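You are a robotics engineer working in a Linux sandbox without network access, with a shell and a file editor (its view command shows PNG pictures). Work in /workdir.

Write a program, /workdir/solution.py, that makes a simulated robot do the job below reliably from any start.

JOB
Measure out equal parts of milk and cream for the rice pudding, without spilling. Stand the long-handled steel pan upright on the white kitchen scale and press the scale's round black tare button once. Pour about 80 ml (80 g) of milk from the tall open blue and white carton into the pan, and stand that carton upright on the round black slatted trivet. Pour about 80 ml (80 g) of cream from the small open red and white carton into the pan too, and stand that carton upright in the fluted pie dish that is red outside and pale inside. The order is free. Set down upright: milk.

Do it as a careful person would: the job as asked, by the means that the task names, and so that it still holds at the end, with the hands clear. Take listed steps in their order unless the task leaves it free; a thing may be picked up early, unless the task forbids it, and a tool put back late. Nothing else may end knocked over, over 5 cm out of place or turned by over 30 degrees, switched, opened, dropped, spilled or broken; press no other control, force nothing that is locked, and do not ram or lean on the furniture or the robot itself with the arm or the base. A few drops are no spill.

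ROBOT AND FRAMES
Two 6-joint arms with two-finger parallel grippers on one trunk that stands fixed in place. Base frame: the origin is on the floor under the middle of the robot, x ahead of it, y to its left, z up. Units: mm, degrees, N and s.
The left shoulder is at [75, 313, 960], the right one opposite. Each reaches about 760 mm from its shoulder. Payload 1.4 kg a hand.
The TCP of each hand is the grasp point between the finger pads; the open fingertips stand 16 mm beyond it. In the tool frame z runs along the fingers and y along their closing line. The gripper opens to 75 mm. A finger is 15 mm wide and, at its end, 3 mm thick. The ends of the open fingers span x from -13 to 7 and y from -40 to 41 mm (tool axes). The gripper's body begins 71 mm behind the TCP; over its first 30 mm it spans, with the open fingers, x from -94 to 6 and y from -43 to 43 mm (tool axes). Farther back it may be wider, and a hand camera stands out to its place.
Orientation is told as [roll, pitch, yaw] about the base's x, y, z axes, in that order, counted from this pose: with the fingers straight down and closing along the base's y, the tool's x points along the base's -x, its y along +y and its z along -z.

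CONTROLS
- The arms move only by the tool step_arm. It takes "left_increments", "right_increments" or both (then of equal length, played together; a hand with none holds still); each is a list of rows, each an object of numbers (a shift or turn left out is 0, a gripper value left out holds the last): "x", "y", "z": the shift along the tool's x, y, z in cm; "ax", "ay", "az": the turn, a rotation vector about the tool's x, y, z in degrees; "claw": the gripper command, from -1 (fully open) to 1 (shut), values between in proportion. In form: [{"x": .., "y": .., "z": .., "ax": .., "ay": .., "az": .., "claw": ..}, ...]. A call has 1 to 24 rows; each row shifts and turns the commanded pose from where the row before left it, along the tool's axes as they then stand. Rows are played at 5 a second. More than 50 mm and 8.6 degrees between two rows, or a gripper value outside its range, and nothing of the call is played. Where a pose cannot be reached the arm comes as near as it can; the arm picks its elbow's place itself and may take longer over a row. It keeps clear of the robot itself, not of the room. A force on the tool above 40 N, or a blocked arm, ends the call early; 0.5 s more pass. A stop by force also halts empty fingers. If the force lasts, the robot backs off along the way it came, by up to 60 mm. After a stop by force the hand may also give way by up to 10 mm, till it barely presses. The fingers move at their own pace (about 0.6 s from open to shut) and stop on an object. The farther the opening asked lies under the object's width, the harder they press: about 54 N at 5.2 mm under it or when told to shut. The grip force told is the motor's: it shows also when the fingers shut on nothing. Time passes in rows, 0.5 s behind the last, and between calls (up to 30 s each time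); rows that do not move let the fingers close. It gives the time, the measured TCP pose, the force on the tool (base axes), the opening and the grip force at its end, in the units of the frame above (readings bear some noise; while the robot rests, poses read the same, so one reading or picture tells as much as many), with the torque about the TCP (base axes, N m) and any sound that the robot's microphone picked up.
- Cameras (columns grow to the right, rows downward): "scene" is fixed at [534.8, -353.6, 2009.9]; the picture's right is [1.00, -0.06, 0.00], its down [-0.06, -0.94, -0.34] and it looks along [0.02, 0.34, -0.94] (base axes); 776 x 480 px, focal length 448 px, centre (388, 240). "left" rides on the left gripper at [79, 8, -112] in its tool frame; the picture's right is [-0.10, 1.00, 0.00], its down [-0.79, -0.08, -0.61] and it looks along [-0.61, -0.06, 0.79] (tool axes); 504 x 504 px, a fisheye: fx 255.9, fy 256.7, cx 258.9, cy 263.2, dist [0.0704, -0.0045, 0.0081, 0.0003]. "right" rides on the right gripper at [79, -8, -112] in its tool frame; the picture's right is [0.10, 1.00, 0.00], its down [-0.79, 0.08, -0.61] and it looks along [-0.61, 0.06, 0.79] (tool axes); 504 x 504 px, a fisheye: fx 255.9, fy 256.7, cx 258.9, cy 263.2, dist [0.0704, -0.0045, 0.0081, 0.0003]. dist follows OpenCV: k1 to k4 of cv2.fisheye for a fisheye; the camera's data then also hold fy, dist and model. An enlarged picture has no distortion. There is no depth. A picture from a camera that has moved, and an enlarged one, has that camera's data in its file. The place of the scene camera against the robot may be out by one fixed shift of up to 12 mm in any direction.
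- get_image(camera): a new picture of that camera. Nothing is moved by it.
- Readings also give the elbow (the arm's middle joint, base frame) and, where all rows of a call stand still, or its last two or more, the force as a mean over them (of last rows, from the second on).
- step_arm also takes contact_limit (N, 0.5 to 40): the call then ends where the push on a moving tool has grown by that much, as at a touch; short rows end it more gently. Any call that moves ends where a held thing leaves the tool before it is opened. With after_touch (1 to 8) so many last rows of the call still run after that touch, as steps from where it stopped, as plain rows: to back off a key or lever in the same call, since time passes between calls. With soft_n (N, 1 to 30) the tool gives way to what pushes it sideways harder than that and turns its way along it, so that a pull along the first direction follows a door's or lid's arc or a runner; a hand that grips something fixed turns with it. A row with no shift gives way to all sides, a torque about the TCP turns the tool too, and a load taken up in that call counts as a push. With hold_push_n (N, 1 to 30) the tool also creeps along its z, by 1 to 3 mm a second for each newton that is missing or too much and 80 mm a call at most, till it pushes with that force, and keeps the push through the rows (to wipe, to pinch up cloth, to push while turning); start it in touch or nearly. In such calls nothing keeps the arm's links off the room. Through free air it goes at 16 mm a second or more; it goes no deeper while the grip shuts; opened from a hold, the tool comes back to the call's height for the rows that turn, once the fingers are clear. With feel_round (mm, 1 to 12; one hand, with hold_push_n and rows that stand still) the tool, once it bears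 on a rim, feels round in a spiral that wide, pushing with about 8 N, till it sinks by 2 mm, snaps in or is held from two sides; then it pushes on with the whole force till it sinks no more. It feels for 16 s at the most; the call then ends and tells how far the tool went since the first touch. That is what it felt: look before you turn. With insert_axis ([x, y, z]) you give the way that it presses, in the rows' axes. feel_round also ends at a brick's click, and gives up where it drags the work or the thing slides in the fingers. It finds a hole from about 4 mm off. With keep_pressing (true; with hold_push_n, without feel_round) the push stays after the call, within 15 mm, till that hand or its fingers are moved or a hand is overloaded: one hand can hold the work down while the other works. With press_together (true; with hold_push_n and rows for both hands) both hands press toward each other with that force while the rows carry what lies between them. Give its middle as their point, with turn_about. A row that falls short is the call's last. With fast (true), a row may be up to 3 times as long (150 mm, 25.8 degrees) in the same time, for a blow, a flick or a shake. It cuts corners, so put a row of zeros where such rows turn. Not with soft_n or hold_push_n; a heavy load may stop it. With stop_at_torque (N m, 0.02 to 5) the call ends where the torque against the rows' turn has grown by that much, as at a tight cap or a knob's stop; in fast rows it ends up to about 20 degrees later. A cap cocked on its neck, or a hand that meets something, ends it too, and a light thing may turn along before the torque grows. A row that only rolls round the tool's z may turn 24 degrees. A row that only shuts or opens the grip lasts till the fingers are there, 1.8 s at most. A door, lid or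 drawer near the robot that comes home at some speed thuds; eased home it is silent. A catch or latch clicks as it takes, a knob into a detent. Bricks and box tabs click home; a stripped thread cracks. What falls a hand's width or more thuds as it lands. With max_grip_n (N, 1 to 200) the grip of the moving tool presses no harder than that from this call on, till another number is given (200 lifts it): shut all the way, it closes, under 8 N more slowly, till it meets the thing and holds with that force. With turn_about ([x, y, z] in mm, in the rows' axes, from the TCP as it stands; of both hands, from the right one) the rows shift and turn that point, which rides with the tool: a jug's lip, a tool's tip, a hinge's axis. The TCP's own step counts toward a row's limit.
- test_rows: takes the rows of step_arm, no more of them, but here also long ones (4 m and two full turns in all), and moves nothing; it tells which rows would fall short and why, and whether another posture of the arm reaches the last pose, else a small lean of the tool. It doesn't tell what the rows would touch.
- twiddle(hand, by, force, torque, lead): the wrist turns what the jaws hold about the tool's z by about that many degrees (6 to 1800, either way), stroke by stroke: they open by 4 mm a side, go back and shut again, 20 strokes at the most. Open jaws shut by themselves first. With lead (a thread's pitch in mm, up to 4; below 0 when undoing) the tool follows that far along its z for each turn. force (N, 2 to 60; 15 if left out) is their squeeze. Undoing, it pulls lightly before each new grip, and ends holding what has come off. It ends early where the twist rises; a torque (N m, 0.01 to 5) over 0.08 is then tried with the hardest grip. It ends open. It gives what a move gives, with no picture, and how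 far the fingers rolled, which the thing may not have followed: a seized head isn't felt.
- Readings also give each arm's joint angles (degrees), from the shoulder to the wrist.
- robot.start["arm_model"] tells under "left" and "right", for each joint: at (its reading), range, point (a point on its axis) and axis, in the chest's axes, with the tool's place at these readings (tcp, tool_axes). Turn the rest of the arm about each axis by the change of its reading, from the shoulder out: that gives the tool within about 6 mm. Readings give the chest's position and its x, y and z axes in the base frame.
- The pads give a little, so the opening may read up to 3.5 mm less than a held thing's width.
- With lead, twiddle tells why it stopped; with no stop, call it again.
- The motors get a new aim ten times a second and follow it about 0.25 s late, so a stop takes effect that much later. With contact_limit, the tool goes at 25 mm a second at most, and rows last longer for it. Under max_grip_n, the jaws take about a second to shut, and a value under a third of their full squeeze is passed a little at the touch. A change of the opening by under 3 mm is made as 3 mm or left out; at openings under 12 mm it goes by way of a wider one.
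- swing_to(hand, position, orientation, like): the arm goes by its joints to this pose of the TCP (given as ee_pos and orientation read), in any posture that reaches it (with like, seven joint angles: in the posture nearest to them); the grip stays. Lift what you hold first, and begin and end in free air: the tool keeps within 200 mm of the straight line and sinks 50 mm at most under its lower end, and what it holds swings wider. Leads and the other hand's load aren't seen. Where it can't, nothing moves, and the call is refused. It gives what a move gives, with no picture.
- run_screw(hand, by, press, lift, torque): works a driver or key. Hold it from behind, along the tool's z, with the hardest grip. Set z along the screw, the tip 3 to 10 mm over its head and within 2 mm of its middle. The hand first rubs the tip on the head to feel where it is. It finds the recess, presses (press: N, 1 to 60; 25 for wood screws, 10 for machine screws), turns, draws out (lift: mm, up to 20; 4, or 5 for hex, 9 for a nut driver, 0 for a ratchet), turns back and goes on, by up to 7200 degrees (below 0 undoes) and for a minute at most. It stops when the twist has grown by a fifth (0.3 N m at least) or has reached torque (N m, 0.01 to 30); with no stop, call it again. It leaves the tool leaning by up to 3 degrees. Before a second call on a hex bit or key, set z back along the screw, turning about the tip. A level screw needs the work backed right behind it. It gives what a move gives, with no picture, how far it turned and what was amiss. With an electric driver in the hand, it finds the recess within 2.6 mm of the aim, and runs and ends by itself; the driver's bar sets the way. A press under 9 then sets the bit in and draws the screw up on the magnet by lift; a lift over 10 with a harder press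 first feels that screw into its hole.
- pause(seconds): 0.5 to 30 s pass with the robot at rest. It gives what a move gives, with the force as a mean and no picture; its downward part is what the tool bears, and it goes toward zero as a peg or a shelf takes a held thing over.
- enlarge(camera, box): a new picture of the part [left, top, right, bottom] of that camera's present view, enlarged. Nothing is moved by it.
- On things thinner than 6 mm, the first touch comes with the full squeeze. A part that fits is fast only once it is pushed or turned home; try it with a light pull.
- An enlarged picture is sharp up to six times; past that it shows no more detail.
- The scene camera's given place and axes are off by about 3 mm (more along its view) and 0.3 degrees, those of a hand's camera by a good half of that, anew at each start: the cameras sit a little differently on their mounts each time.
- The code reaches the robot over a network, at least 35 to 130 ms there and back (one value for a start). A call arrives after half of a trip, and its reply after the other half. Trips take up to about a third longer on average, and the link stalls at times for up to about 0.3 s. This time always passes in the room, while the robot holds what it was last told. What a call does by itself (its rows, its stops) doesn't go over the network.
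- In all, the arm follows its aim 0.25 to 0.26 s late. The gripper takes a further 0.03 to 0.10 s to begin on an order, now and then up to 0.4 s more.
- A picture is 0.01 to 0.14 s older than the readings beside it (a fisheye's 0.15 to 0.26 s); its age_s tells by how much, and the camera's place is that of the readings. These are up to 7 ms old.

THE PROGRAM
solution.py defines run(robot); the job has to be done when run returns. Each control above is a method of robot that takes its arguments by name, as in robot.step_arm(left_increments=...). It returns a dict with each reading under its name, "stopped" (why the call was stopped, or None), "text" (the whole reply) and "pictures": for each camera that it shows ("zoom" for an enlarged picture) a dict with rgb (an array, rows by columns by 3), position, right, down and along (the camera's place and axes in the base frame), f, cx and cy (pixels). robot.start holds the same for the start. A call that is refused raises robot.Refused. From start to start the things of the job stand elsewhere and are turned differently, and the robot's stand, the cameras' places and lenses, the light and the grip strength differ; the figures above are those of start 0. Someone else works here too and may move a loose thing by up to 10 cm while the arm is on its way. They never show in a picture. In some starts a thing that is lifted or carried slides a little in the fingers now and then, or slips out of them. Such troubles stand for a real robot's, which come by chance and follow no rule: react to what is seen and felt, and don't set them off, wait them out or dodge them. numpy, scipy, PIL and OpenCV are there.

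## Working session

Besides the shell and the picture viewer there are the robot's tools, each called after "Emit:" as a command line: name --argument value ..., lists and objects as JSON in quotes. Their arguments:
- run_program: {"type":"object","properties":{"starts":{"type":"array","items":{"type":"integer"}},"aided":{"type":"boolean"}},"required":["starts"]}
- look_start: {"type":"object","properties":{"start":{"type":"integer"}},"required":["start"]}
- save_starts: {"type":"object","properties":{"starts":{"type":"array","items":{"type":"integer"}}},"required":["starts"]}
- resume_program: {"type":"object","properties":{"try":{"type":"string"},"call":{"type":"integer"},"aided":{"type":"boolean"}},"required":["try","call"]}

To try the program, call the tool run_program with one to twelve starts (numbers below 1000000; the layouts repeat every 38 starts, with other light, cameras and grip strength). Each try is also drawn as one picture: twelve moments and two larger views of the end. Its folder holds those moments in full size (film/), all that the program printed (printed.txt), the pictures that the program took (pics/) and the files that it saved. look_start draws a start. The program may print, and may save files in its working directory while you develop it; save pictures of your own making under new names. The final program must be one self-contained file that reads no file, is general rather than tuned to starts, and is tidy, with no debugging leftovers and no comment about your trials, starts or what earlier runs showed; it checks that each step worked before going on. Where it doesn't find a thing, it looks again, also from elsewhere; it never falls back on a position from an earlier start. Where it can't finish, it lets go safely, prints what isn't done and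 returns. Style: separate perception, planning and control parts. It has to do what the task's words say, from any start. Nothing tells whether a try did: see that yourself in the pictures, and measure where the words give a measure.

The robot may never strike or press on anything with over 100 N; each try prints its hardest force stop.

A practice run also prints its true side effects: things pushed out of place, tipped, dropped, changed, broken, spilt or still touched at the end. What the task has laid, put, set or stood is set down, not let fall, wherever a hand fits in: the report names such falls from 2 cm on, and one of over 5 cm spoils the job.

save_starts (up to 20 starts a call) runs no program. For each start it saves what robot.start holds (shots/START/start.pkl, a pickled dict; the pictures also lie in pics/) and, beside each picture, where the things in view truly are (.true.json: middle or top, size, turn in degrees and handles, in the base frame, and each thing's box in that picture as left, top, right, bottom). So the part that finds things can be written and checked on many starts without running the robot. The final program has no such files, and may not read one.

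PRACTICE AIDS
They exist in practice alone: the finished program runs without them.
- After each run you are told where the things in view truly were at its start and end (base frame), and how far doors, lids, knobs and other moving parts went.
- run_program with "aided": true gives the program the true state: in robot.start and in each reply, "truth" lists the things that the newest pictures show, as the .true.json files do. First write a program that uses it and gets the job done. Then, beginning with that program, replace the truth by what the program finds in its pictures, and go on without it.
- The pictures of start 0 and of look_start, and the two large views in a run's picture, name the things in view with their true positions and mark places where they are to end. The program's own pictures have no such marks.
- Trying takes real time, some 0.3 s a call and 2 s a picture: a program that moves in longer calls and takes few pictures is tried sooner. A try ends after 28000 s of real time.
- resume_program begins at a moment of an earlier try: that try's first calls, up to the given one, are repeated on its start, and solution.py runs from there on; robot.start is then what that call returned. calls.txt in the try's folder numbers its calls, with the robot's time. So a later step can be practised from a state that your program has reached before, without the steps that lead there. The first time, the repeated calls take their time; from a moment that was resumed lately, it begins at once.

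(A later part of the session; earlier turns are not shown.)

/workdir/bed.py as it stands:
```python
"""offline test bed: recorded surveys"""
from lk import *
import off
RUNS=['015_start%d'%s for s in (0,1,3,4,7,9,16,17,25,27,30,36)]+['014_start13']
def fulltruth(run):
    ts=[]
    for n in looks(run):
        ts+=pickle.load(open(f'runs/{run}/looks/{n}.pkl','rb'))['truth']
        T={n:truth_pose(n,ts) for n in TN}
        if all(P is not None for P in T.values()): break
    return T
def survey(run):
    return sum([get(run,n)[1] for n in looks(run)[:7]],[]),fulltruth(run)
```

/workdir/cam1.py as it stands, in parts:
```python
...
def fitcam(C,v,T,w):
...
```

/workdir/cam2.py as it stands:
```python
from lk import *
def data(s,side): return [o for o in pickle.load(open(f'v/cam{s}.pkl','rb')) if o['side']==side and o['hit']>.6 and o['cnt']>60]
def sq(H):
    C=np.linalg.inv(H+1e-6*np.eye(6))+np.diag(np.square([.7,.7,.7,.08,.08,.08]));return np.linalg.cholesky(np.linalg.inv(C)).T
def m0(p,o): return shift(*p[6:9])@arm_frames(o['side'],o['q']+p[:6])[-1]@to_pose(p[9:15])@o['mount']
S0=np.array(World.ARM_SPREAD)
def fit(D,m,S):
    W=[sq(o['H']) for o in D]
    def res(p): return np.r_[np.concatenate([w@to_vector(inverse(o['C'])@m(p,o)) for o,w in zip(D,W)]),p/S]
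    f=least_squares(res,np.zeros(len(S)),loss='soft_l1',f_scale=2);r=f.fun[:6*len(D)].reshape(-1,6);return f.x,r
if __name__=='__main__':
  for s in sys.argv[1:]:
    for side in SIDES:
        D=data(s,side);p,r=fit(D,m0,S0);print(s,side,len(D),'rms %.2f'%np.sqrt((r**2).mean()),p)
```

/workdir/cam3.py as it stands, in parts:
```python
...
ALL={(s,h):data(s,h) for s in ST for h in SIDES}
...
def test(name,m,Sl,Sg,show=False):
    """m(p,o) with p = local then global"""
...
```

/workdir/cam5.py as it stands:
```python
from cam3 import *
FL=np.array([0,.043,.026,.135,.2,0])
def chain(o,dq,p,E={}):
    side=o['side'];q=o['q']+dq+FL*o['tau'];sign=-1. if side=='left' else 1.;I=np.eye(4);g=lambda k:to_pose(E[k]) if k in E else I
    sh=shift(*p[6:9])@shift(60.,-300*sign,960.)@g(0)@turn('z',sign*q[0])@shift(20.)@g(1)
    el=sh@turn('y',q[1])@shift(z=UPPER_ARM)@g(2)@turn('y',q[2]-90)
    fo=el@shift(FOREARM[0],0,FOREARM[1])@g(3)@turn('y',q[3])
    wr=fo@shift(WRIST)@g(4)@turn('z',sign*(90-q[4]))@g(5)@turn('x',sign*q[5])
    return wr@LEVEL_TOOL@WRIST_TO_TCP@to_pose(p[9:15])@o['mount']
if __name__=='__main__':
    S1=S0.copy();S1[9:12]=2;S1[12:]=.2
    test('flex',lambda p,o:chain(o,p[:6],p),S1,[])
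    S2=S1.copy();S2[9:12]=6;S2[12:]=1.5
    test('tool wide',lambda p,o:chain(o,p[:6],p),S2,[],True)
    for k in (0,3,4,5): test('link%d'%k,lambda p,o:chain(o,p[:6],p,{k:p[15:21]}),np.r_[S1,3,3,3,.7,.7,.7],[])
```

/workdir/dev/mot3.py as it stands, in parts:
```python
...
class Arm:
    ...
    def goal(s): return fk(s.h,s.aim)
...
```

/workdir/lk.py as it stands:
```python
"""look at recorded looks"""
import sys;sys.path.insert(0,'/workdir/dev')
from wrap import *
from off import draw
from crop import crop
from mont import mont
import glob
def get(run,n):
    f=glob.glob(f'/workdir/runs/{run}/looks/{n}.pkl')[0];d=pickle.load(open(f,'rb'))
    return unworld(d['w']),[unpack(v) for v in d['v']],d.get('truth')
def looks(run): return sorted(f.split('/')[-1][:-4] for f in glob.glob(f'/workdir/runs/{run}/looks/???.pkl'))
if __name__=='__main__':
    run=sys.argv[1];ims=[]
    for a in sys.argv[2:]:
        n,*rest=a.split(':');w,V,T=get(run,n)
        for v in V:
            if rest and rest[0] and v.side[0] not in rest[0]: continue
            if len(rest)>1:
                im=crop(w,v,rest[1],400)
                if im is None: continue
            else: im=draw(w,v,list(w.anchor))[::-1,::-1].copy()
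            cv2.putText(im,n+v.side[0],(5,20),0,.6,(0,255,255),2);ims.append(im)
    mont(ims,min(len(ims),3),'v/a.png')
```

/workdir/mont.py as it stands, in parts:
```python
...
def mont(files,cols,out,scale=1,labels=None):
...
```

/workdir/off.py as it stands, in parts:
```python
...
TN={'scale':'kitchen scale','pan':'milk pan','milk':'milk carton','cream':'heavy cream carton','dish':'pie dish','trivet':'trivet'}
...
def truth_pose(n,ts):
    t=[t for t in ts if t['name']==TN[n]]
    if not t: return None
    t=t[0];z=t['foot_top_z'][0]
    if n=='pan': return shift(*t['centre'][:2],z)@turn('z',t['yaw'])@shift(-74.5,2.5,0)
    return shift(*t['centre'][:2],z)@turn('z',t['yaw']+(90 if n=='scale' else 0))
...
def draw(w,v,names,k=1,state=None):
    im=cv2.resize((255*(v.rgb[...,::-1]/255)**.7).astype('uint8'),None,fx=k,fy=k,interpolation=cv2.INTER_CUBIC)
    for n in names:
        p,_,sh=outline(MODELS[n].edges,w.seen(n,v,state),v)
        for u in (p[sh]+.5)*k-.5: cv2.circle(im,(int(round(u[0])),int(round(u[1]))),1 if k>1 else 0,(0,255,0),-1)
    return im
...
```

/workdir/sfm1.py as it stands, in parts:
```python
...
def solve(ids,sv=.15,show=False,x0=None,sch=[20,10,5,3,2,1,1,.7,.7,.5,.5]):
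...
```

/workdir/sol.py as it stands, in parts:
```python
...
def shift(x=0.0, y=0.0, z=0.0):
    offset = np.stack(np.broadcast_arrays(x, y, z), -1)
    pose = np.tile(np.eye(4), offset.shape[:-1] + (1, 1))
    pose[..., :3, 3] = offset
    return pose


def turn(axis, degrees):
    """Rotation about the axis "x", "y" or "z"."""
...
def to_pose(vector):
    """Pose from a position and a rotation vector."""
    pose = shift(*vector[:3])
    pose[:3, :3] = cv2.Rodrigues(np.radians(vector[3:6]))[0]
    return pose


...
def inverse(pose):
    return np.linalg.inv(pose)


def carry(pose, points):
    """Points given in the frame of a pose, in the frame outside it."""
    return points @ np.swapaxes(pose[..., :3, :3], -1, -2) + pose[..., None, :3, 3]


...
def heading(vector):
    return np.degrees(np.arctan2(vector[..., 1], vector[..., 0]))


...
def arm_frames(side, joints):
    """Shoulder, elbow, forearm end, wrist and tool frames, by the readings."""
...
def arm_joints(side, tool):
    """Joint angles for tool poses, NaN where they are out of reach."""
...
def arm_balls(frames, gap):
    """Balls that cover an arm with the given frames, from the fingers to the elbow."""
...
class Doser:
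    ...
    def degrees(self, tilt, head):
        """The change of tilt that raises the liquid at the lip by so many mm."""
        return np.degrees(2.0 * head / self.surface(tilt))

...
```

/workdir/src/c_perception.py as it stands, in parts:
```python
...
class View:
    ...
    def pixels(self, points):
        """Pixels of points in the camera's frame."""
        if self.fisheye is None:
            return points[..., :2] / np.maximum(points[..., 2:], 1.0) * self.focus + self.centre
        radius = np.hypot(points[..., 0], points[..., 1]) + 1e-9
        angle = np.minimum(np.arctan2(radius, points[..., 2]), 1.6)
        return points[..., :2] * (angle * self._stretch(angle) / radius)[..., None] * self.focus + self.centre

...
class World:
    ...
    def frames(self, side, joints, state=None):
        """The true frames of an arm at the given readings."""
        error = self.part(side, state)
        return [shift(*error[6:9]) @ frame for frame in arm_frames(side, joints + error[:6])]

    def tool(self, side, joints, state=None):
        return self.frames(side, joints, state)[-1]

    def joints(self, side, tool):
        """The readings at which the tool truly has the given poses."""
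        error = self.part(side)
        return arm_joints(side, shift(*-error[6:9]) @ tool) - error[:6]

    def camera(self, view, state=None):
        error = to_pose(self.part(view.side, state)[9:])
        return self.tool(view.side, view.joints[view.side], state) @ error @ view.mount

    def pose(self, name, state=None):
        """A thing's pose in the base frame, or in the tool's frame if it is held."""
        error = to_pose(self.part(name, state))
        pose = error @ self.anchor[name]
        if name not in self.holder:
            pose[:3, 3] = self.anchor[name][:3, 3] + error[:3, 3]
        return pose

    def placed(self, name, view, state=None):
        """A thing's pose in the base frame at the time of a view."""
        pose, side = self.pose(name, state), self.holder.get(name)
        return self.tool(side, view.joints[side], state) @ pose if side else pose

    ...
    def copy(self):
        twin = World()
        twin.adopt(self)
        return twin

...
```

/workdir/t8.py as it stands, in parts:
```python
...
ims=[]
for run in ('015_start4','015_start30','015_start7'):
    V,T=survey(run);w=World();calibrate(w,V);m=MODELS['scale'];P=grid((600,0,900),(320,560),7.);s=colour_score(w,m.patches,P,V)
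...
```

View /workdir/v/a.png

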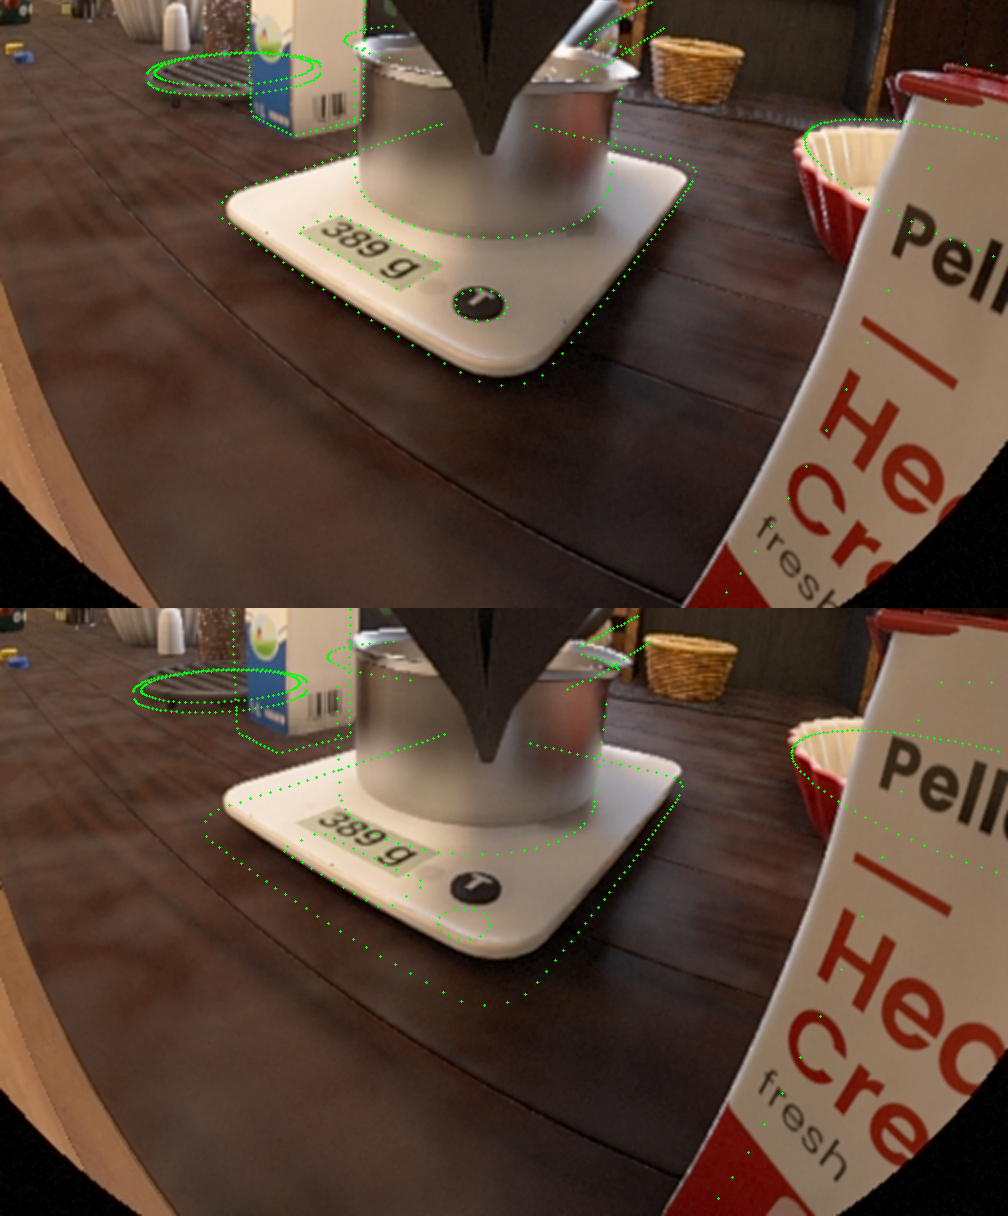

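```bash
cd /workdir; cat > t9.py <<'EOF'
from bed import *
np.set_printoptions(precision=2)
run='015_start30';ims=[]
for n in ('111','116','124','130','139','143','148','105'):
    w,V,T=get(run,n)
    w=get(run,'116')[0]
    im=draw(w,V[1],list(w.anchor),2)[::-1,::-1][480:960,100:850].copy();cv2.putText(im,n,(5,20),0,.6,(0,255,255),2);ims.append(im)
mont([ims[i] for i in (0,5,2,3,7,6)],2,'v/a.png')
EOF
python t9.py
```

```text
(no output)
```

View /workdir/v/a.png

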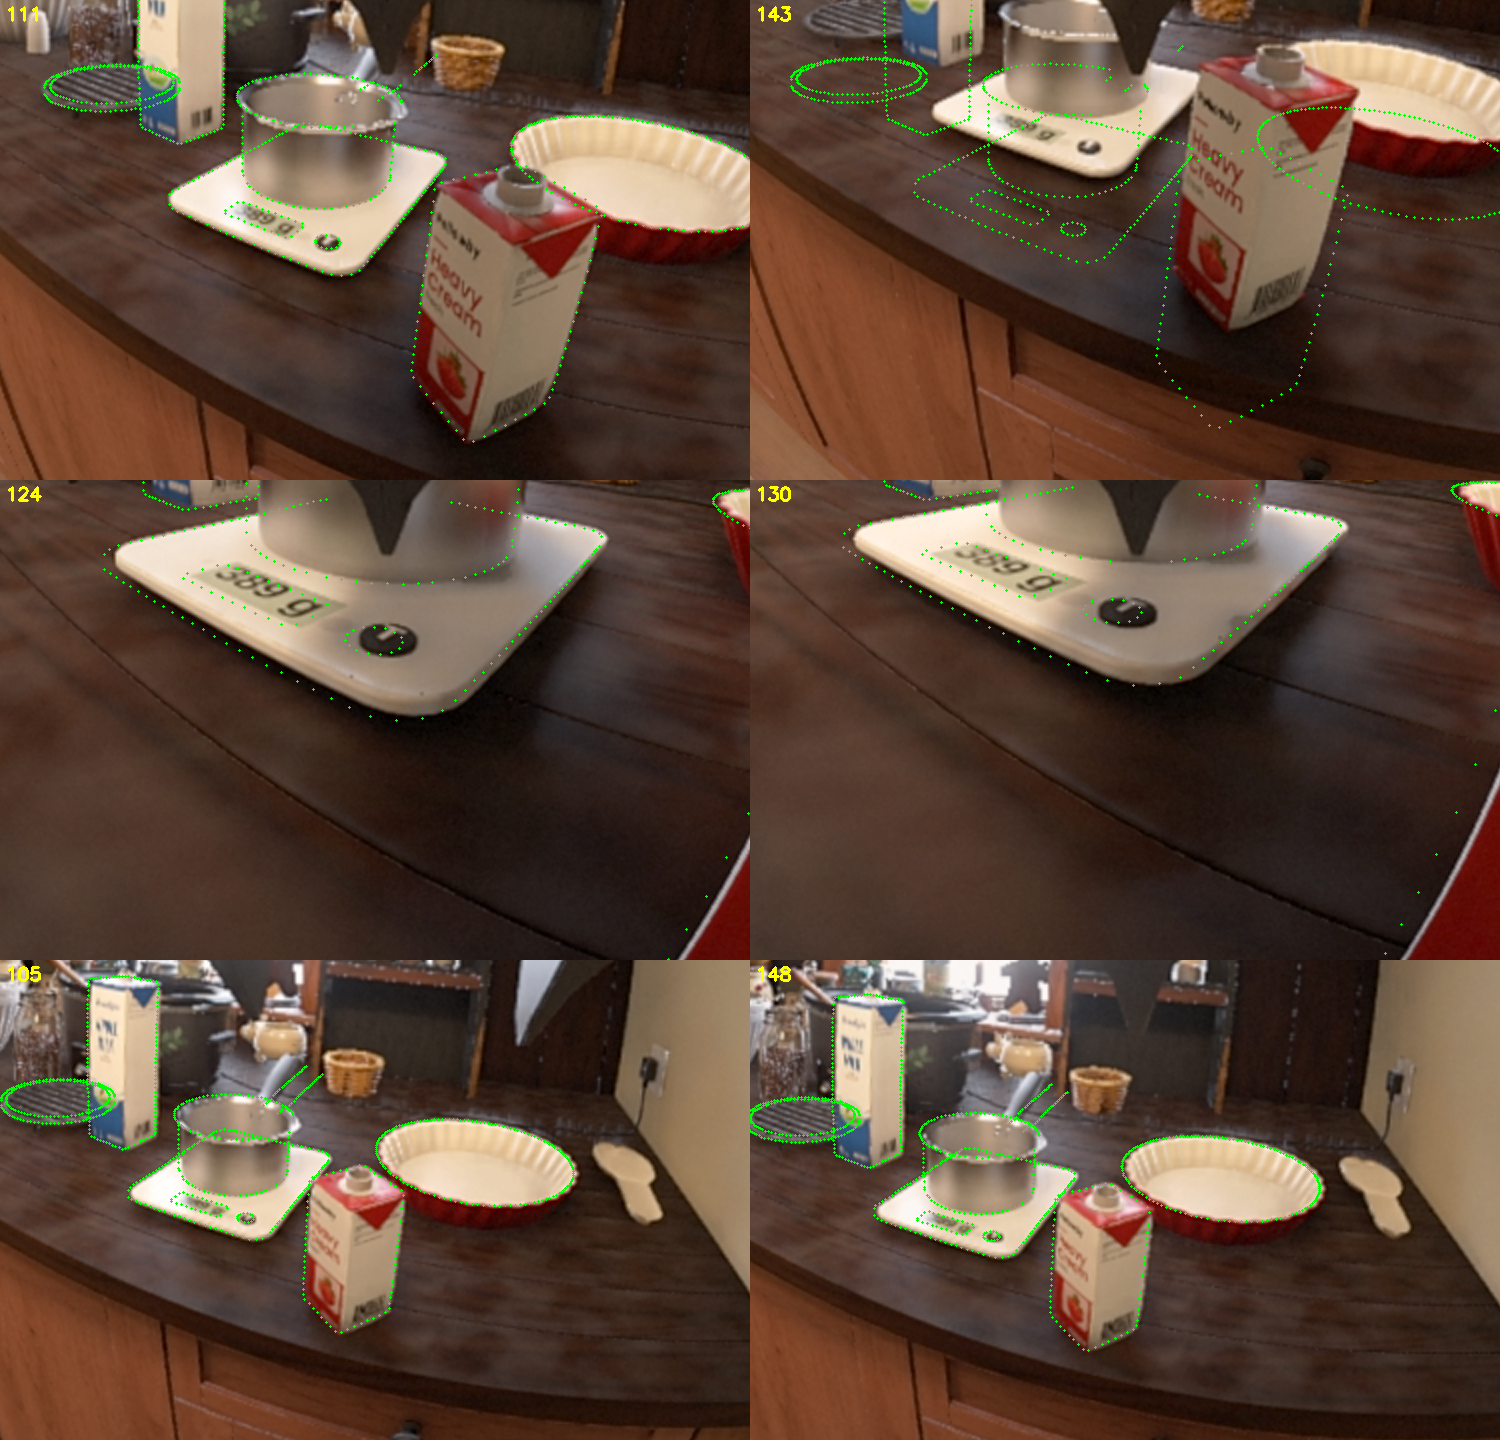

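```bash
cd /workdir; cat > t9.py <<'EOF'
from bed import *
np.set_printoptions(precision=2)
run='015_start30';ims=[]
for n in ('111','143','116','139'):
    w,V,T=get(run,n)
    w=get(run,'116')[0];v=V[0]
    im=cv2.resize((255*(v.rgb[...,::-1]/255)**.5).astype('uint8'),None,fx=3,fy=3,interpolation=cv2.INTER_CUBIC)
    B=arm_balls(w.frames('right',v.joints['right']),0.);p=v.pixels(carry(inverse(w.camera(v)),B[:,:3]))
    for u in p*3+1: cv2.circle(im,(int(u[0]),int(u[1])),2,(0,255,0),-1)
    im=im[::-1,::-1][500:1250,950:].copy();cv2.putText(im,n,(5,20),0,.6,(0,255,255),2);ims.append(im)
mont(ims,4,'v/a.png')
EOF
python t9.py; ls runs/015_start30/pics | head -5; ls runs/015_start30/pics | wc -l; cat runs/015_start30/pics/$(ls runs/015_start30/pics | grep json | tail -3 | head -1) | cut -c1-900
```

```text
000_left.json
000_left.png
000_right.json
000_right.png
000_scene.json
122
{"position": [317.8, -230.3, 1116.3], "right": [-0.4182, 0.9073, -0.045], "down": [0.2065, 0.1431, 0.968], "along": [0.8845, 0.3955, -0.2472], "f": 255.9, "cx": 258.9, "cy": 263.2, "fy": 256.7, "dist": [0.0704, -0.0045, 0.0081, 0.0003], "model": "fisheye", "age_s": 0.223}
```

View /workdir/v/a.png

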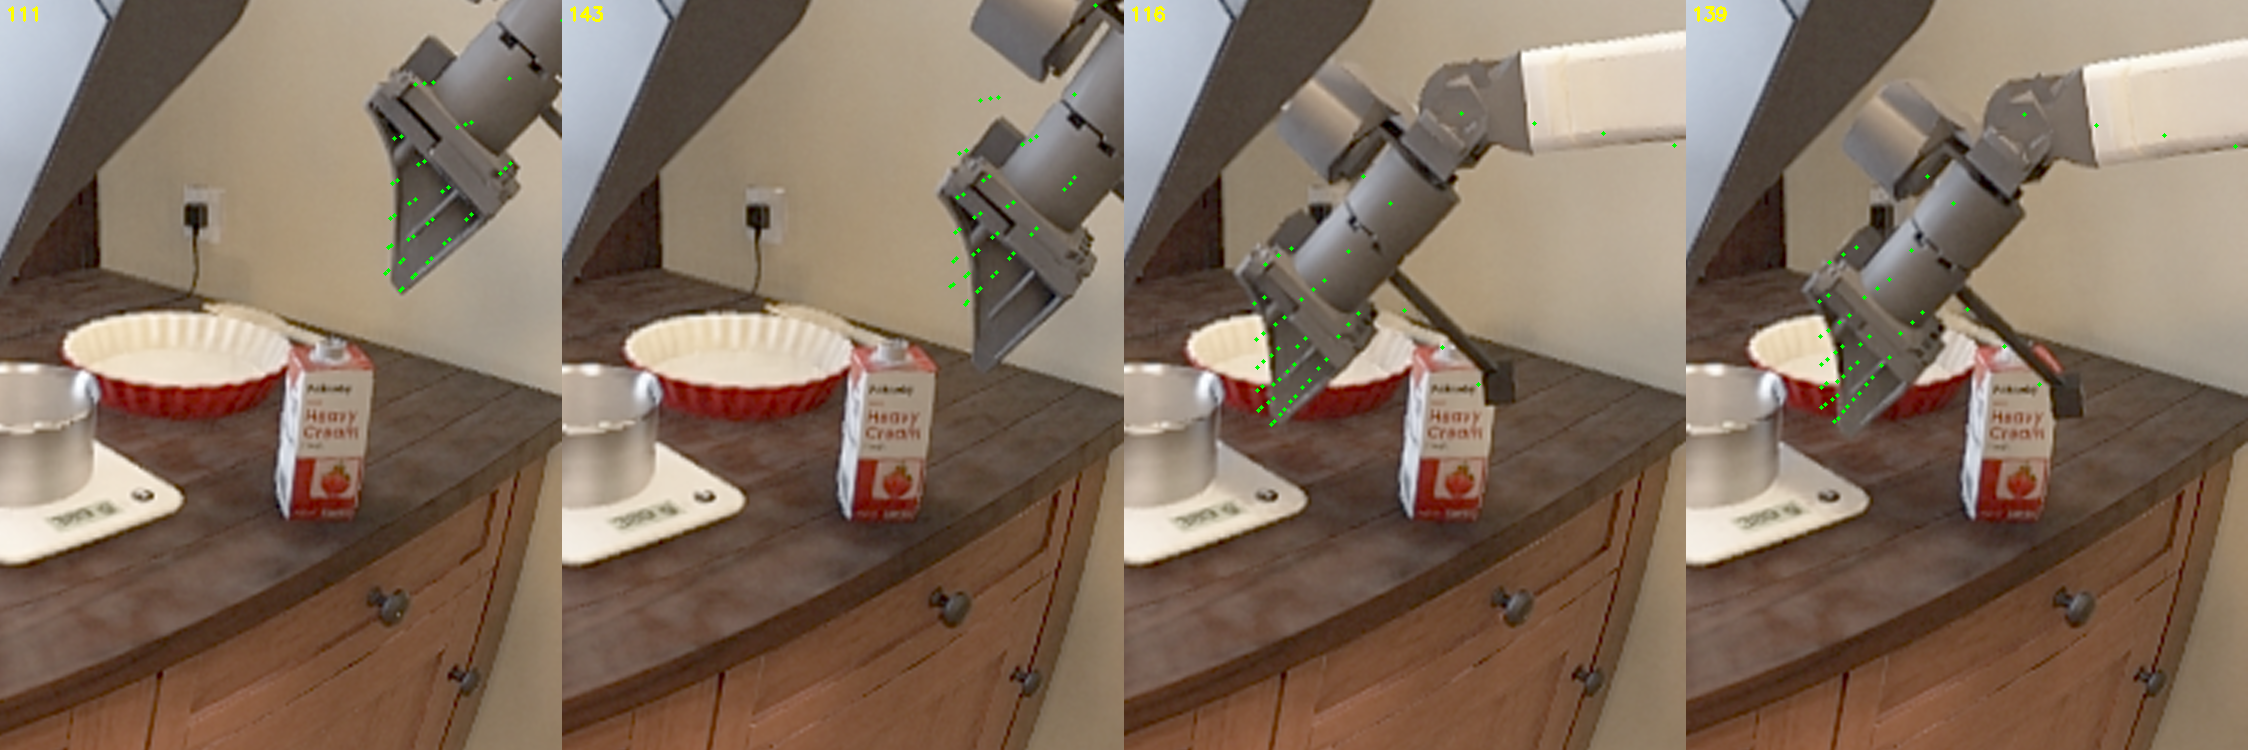

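```bash
cd /workdir; cat > t10.py <<'EOF'
from cam1 import *
from cam2 import *
import bed
np.set_printoptions(precision=1)
run='015_start30';D=data('30','right');p,r=fit(D[:8],m0,S0);T0=bed.fulltruth(run)
for n in ('007','011','015','019','023','027','031','111','116','124','130','139','143','148'):
    w,V,ts=get(run,n);v=V[1];w=get(run,'116')[0];T=dict(T0)
    if int(n)>100: T['pan']=truth_pose('pan',get(run,'111')[2])
    else: T.pop('pan')
    o=dict(side='right',q=v.joints['right'],mount=v.mount);best=None
    for d3 in (np.arange(-2,10,1.) if int(n)>112 else [0]):
      for d2 in ((-2,0,2) if int(n)>112 else [0]):
        pp=p.copy();pp[2]+=d3-d2;pp[1]+=d2;C,H,c,h=fitcam(m0(pp,o),v,T,w)
        if best is None or h*c>best[2]*best[3]: best=C,H,c,h
    C=best[0];tool=C@inverse(v.mount)@inverse(to_pose(p[9:]));qr=V[0].joints['right']
    qt=arm_joints('right',tool);qm=arm_joints('right',m0(p,o)@inverse(v.mount)@inverse(to_pose(p[9:])))
    print(n,'%.2f'%best[3],'read',qr,'true-read',qt-qr,'model-read',qm-qr,'pos err',tool[:3,3]-arm_frames('right',qr)[-1][:3,3])
EOF
python t10.py
```

```text
007 0.87 read [ 38.2 -17.7  75.7  80.   99.9 -25. ] true-read [ 8.8 -3.2  0.  -2.5  8.1  6.6] model-read [ 9.1 -2.4 -1.1 -1.6  8.6  6.9] pos err [-14.8  11.9  21.6]
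011 0.87 read [ 40.2   5.2  50.   78.9 114.7  14.9] true-read [ 5.9 -3.5  1.8 -3.7  6.2  4.1] model-read [ 6.1 -3.2  1.2 -3.   6.4  4.7] pos err [-16.   14.6  23.6]
015 0.87 read [10.3 10.8 35.4 78.  90.5 -0.1] true-read [ 2.1 -7.7  8.5 -7.6  3.3  1.5] model-read [ 2.4 -6.8  6.6 -6.6  3.7  1.8] pos err [-13.7   2.3  24.1]
019 0.88 read [-20.2   0.   57.8  79.2  65.1 -15.3] true-read [-1.7 -4.4  2.3 -3.6  0.5 -1.1] model-read [-2.  -4.8  2.5 -3.7  0.2 -1. ] pos err [-9.4 -8.5 18.9]
023 0.93 read [-17.2 -30.4  82.4  77.2  80.5  25.3] true-read [-3.6 -3.7 -1.2 -1.9 -1.  -2. ] model-read [-6.7 -2.8 -2.5 -0.9 -4.  -3.1] pos err [-12.5  -7.   23.4]
027 0.81 read [ 10.1 -26.3 100.   48.2  90.    0.1] true-read [ 3.4 -4.9  0.4 -2.2  4.8  2.1] model-read [ 3.3 -5.1  0.5 -2.1  4.6  2. ] pos err [-13.1   2.4  28. ]
031 0.84 read [ 10.3 -17.2  75.2  80.3  90.5  -0.3] true-read [ 3.2 -4.3  0.6 -3.2  4.   2.5] model-read [ 3.5 -4.1  0.1 -2.7  4.4  2.8] pos err [-7.2  2.3 21.3]
111 0.91 read [17.5  6.  79.2 56.8 87.2 -1.9] true-read [ 2.5 -6.1  5.1 -5.9  3.8  2.4] model-read [ 2.8 -6.2  5.3 -6.   3.8  2.4] pos err [-6.8  6.7 20.5]
116 0.73 read [20.4 54.8 28.  64.3 81.9 -7.7] true-read [  2.1 -16.3  28.2 -19.1   3.6   2. ] model-read [  2.2 -13.5  24.  -17.    3.3   2.1] pos err [-14.3   6.9  16.4]
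124 0.72 read [20.1 49.4 45.9 50.4 80.9 -7.7] true-read [  2.4 -10.4  17.4 -13.8   3.9   2.5] model-read [  2.2  -9.8  16.2 -13.3   3.4   2.1] pos err [-11.   11.2  15.1]
130 0.72 read [19.9 47.1 52.5 45.2 81.6 -7.4] true-read [  2.5  -9.1  14.7 -12.1   3.9   2.5] model-read [  2.2  -9.   14.5 -12.4   3.3   2. ] pos err [-11.1  11.6  16.5]
139 0.72 read [19.8 55.1 27.6 64.  82.  -7.1] true-read [  2.4 -17.2  30.9 -20.    3.4   2. ] model-read [  2.3 -13.8  24.2 -17.3   3.3   2.1] pos err [-20.1   8.1  10. ]
143 0.87 read [17.1  5.1 82.2 54.8 87.2 -2.1] true-read [ 2.9 -5.9 10.1 -5.6  3.6  2.3] model-read [ 2.8 -6.2  5.2 -5.9  3.8  2.5] pos err [-20.    5.2 -14. ]
148 0.91 read [  9.8 -18.5  75.5  79.4  90.2   0.1] true-read [ 3.5 -3.9 -0.2 -2.7  4.2  2.5] model-read [ 3.5 -4.  -0.3 -2.5  4.4  2.7] pos err [-7.6  3.  23. ]
```

```bash
cd /workdir; cat > cam8.py <<'EOF'
from cam5 import *
import cam3
np.set_printoptions(precision=2)
S1=S0.copy();S1[9:12]=2;S1[12:]=.2
for k in list(ALL):
    if k not in (('0','left'),('30','right'),('27','left'),('17','left'),('17','right'),('36','left'),('36','right'),('3','left'),('16','left'),('25','right'),('30','left')): del ALL[k]
ALL['30','right']=[o for o in ALL['30','right'] if o['n'] not in('116','139')]
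for D in ALL.values():
    for o in D:
        C=np.linalg.inv(o['H']+1e-6*np.eye(6))+np.diag(np.square([1.]*3+[.12]*3));o['W']=np.linalg.cholesky(np.linalg.inv(C)).T
def jac(side,q):
    T=arm_frames(side,q+.001*np.eye(7,6))[-1];R=T[:6,:3,:3]@T[6,:3,:3].T
    return np.c_[T[:6,:3,3]-T[6,:3,3],np.degrees(np.c_[R[:,2,1],R[:,0,2],R[:,1,0]])].T/.001
def lin1(at,steps=1,damp=0,ori=1.):
    def m(p,o):
        q0=o['q']+p[:6]+FL*o['tau'];goal=shift(*p[6:9])@arm_frames(o['side'],q0)[-1];q=q0
        for s in range(steps):
            T=arm_frames(o['side'],q)[-1];R=goal[:3,:3]@T[:3,:3].T;e=np.r_[goal[:3,3]-T[:3,3],np.degrees(cv2.Rodrigues(R)[0].ravel())]
            J=jac(o['side'],o['q'] if at=='r' else q);w=np.array([1,1,1,ori*5,ori*5,ori*5]);J=J*w[:,None]
            q=q+np.linalg.solve(J.T@J+damp**2*np.eye(6),J.T@(e*w))
        return arm_frames(o['side'],q)[-1]@to_pose(p[9:15])@o['mount']
    return m
def lin2(p,o):
    J=jac(o['side'],o['q']);q=o['q']+p[:6]+FL*o['tau']+np.linalg.solve(J,np.r_[p[6:9],0,0,0])
    return arm_frames(o['side'],q)[-1]@to_pose(p[9:15])@o['mount']
def twist(p,o):
    J=jac(o['side'],o['q']);e=J@(p[:6]+FL*o['tau']);T=arm_frames(o['side'],o['q'])[-1].copy();T[:3,3]+=e[:3]+p[6:9];T[:3,:3]=to_pose(np.r_[0,0,0,e[3:]])[:3,:3]@T[:3,:3]
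    return T@to_pose(p[9:15])@o['mount']
def rev(p,o):
    T=shift(*p[6:9])@arm_frames(o['side'],o['q'])[-1];q=arm_joints(o['side'],T)
    if np.isnan(q).any(): return chain(o,p[:6],p)
    return arm_frames(o['side'],q+p[:6]+FL*o['tau'])[-1]@to_pose(p[9:15])@o['mount']
test('shift',lambda p,o:chain(o,p[:6],p),S1,[],True)
test('reverse',rev,S1,[],True)
test('twist',twist,S1,[])
test('lin q0',lin1('t',1,.05),S1,[]);test('lin r',lin1('r',1,.05),S1,[]);test('lin damp',lin1('t',1,.5),S1,[])
EOF
time python cam8.py
```

```text
shift rms 1.21 evid 2878 g [] sd [0.48, 0.23, 0.27, 3.55, 1.45, 2.23, 14.87, 2.5, 2.45, 1.91, 1.4, 2.58, 0.19, 0.17, 0.01]
('0', 'left') 1.26 [-0.3   0.18  0.68  6.34 -1.    0.85 25.86 -0.43 -1.42 -4.43 -2.72  3.61  0.1   0.11  0.02]
('30', 'left') 1.28 [ 0.02  0.18 -0.08 -1.89  0.64 -1.5  -9.61 -2.66  5.06  0.3  -0.83  0.3   0.49 -0.12  0.01]
('30', 'right') 1.04 [  0.98  -0.21   0.17  -7.17   2.42   1.14 -30.62  -1.13   5.64  -1.27  -2.    -0.99   0.08  -0.15   0.02]
('3', 'left') 1.00 [-0.31 -0.23  0.17  2.73 -1.26 -1.02 11.36  1.65  0.15 -0.85 -1.97  1.48  0.12  0.12  0.02]
('16', 'left') 1.12 [ 0.29  0.24  0.13  2.64  1.59 -6.01  9.3  -6.1   0.51  0.62  1.48  3.45  0.12  0.22  0.02]
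('27', 'left') 1.17 [-0.49  0.31 -0.24  3.74 -0.2  -4.96 12.28 -4.99 -0.47  3.15 -2.16  0.1   0.19 -0.11  0.04]
('17', 'left') 1.30 [ 0.71 -0.22  0.62  2.74  2.04 -0.69 11.29 -1.31  2.57  0.61 -0.15  0.1   0.21  0.1   0.  ]
('17', 'right') 1.27 [-0.36 -0.44  0.28  2.86 -1.9   0.88 13.73 -5.31 -2.1   0.49 -0.01 -6.04  0.01 -0.04  0.  ]
('25', 'right') 1.59 [ 0.2   0.    0.09  2.55  0.01 -0.01  9.04 -2.4   3.63 -2.13  1.37  0.1  -0.26 -0.22 -0.01]
('36', 'left') 0.97 [ 0.21 -0.06 -0.07  2.75 -0.15 -2.53 12.52  0.38 -0.08  0.12 -1.7  -1.59  0.01  0.33  0.02]
('36', 'right') 1.02 [-0.64 -0.25  0.06 -2.35 -1.98 -1.92 -9.67  0.98  1.36 -2.37  0.42 -2.51 -0.16 -0.13 -0.01]
reverse rms 1.21 evid 2890 g [] sd [0.49, 0.24, 0.32, 3.46, 1.46, 2.21, 13.99, 2.74, 2.72, 1.97, 1.45, 2.73, 0.2, 0.19, 0.01]
('0', 'left') 1.25 [-0.26  0.15  0.9   6.36 -0.8   0.77 26.64 -0.21  1.45 -3.31 -3.17  4.2   0.17 -0.08  0.02]
('30', 'left') 1.28 [ 0.04  0.18 -0.09 -1.87  0.68 -1.5  -9.45 -2.59  5.3   0.6  -0.79  0.33  0.49 -0.12  0.01]
('30', 'right') 0.93 [  1.09  -0.15  -0.04  -6.75   2.73   1.1  -25.93   0.05   8.45   2.62  -1.52  -2.25  -0.04  -0.38   0.02]
('3', 'left') 1.02 [-0.28 -0.24  0.18  2.75 -1.17 -1.04 11.55  1.74  0.62 -0.52 -2.    1.7   0.14  0.11  0.02]
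('16', 'left') 1.09 [ 0.27  0.23  0.11  2.73  1.56 -5.99  9.51 -6.32  0.74  0.72  1.54  3.46  0.12  0.17  0.01]
('27', 'left') 1.18 [-0.51  0.33 -0.21  3.77 -0.19 -4.94 12.23 -5.51  0.82  3.71 -2.03  0.64  0.23 -0.19  0.04]
('17', 'left') 1.33 [ 0.71 -0.21  0.64  2.73  2.08 -0.7  11.1  -1.3   3.09  0.8  -0.11  0.37  0.24  0.06  0.  ]
('17', 'right') 1.27 [-0.29 -0.5   0.31  2.93 -1.79  0.86 14.23 -5.85 -2.15  0.49  0.18 -5.97  0.01 -0.04  0.  ]
('25', 'right') 1.60 [ 0.22  0.02  0.07  2.57  0.06 -0.03  8.88 -2.65  3.86 -2.09  1.44  0.27 -0.27 -0.24 -0.01]
('36', 'left') 0.97 [ 0.24 -0.09 -0.    2.74 -0.09 -2.56 12.82  0.47  0.56  0.4  -1.76 -1.48  0.02  0.29  0.02]
('36', 'right') 1.02 [-0.61 -0.24  0.02 -2.32 -1.94 -1.92 -9.49  0.87  1.61 -2.13  0.34 -2.42 -0.17 -0.16 -0.01]
twist rms 1.21 evid 2872 g [] sd [0.49, 0.22, 0.32, 3.51, 1.43, 2.27, 14.88, 2.47, 2.35, 1.85, 1.35, 2.47, 0.19, 0.17, 0.02]
lin q0 rms 1.22 evid 2912 g [] sd [0.49, 0.28, 0.24, 3.51, 1.47, 2.23, 14.02, 2.63, 2.43, 2.24, 1.28, 2.37, 0.19, 0.17, 0.01]
lin r rms 1.21 evid 2876 g [] sd [0.49, 0.24, 0.31, 3.44, 1.47, 2.2, 14.13, 2.78, 2.34, 2.08, 1.24, 2.31, 0.21, 0.17, 0.01]
lin damp rms 1.23 evid 2944 g [] sd [0.47, 0.26, 0.23, 3.67, 1.42, 2.23, 15.05, 2.63, 2.59, 2.36, 1.19, 2.24, 0.2, 0.18, 0.01]
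real	0m46.066s
user	0m46.053s
sys	0m0.063s
```

```bash
cd /workdir
cat > est.py <<'EOF'
from bed import *
def errors(w,ts,T0):
    T={n:truth_pose(n,ts) for n in TN};T={n:T0[n] if P is None and n in SUPPORTS else P for n,P in T.items()}
    ok=[m for m in SUPPORTS if m in w.anchor];A=np.array([w.pose(m)[:2,3] for m in ok]);B=np.array([T[m][:2,3] for m in ok]);a,b=A-A.mean(0),B-B.mean(0)
    th=np.degrees(np.arctan2((a[:,0]*b[:,1]-a[:,1]*b[:,0]).sum(),(a*b).sum()));return shift(*B.mean(0))@turn('z',th)@shift(*-A.mean(0)),T
def err(n,P,T):
    sy=360 if n=='scale' else MODELS[n].symmetry or 1e-9;return np.r_[P[:3,3]-T[:3,3],(heading(P[:3,0])-heading(T[:3,0])+sy/2)%sy-sy/2]
if __name__=='__main__':
    run=sys.argv[1];L=looks(run);T0=fulltruth(run);names=sys.argv[4:] or list(MODELS)
    for n,nx in zip(L,L[1:]):
        if int(sys.argv[2])<=int(n)<=int(sys.argv[3]):
            w0,V,ts=get(run,n);w=get(run,nx)[0]
            if w.holder!=w0.holder: w=w0
            G,T=errors(w,ts,T0)
            print(n,*['%s%s %s true%s'%(m,'*'*(m in w.holder),err(m,G@w.placed(m,V[0]),T[m]).round(0),ps(T[m])[:-6]) for m in names if m in w.anchor and T[m] is not None],*[t.get('tilt') for t in ts if t['name']==TN[names[0]]][:1])
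EOF
python est.py 015_start36 30 100 pan; python est.py 015_start3 140 325 milk;python est.py 015_start25 465 540 cream; python est.py 015_start0 36 56 pan
```

```text
031 pan [-2. -1. -0. -2.] true[430 250 900|90 0
036 pan [-2. -1. -0. -2.] true[430 250 900|90 0
042 pan [-2. -2. -0. -2.] true[430 250 900|90 0
048 pan [-2. -2. -0. -2.] true[430 250 900|90 0
054 pan* [ 3. -2.  2. -9.] true[424 251 899|98 2
062 pan* [-1. -2.  3. -7.] true[423 250 945|97 1
066 pan* [-2. -1.  0. -8.] true[348 13 943|45 0
070 pan* [-1. -2. -2. -8.] true[363 -20 946|34 0
074 pan* [-1.  2.  1. -8.] true[538 -23 944|8 2
080 pan* [-1. -0.  1. -8.] true[535 -24 939|8 1
089 pan [-2. -1. -0. 34.] true[533 -22 918|8 0
093 pan [-3. -3. -0. 34.] true[533 -22 918|8 0
097 pan [-3. -3. -0. 34.] true[533 -22 918|8 0
142 milk [-3. -2.  0. -0.] true[573 73 900|-71 0
148 milk [-3. -2.  0. -1.] true[573 73 900|-71 0
154 milk [-3. -2.  0. -1.] true[573 73 900|-71 0
160 milk* [-5. -1.  1. -0.] true[574 71 900|-71 1
168 milk* [-4. -0.  2. -0.] true[573 73 940|-71 1
172 milk* [-4. -0.  2. -0.] true[573 73 940|-71 1
177 milk* [-1.  0.  3.  0.] true[552 69 954|-125 1
183 milk* [ 3. 84. 38. 20.] true[552 58 941|-136 49
290 milk* [-2. -2.  3.  1.] true[553 69 944|-126 1
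294 milk* [-5.  0.  0.  1.] true[563 179 946|-90 0
298 milk* [-7. -2.  1.  0.] true[573 288 948|-54 1
304 milk* [-9. -2.  9.  1.] true[571 290 928|-54 1
313 milk [-2. -2. -0. 11.] true[569 283 918|-70 0
317 milk [-3. -3. -0.  0.] true[569 283 918|-70 0
321 milk [-3. -2. -0.  0.] true[569 283 918|-70 0
325 milk [-4. -2. -0.  0.] true[569 283 918|-70 0
465 cream [-1. -2.  0.  3.] true[583 -190 900|-120 0
469 cream [-0. -5.  0.  2.] true[583 -190 900|-120 0
473 cream [ 1. -5.  0.  2.] true[583 -190 900|-120 0
479 cream [ 1. -4.  0.  2.] true[583 -190 900|-120 0
485 cream [ 1. -4.  0.  2.] true[583 -190 900|-120 0
491 cream* [ 1. -5.  0.  2.] true[585 -191 900|-120 1
499 cream* [ 2. -6.  0.  2.] true[585 -191 945|-120 0
503 cream* [-1. -4. -0.  1.] true[680 -257 978|-172 0
507 cream* [ 1. -1. -1.  1.] true[782 -293 974|168 1
513 cream* [-1. -0.  1.  1.] true[788 -290 930|167 2
522 cream [-2. -6.  0.  1.] true[788 -287 907|167 0
526 cream [-2. -6.  0.  1.] true[788 -287 907|167 0
530 cream [-2. -5.  0.  1.] true[788 -287 907|167 0
534 cream [-2. -5.  0.  2.] true[788 -287 907|167 0
538 cream [-2. -5.  0.  1.] true[788 -287 907|167 0
036 pan [-4.  7. -0.  7.] true[486 252 900|90 0
041 pan [-1.  8. -0.  7.] true[486 252 900|90 0
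046 pan [-7.  0. -0. 88.] true[486 252 900|90 0
050 pan [-6. -0. -0. 87.] true[486 252 900|90 0
056 pan [-5. -2. -0. 87.] true[486 252 900|90 0
```

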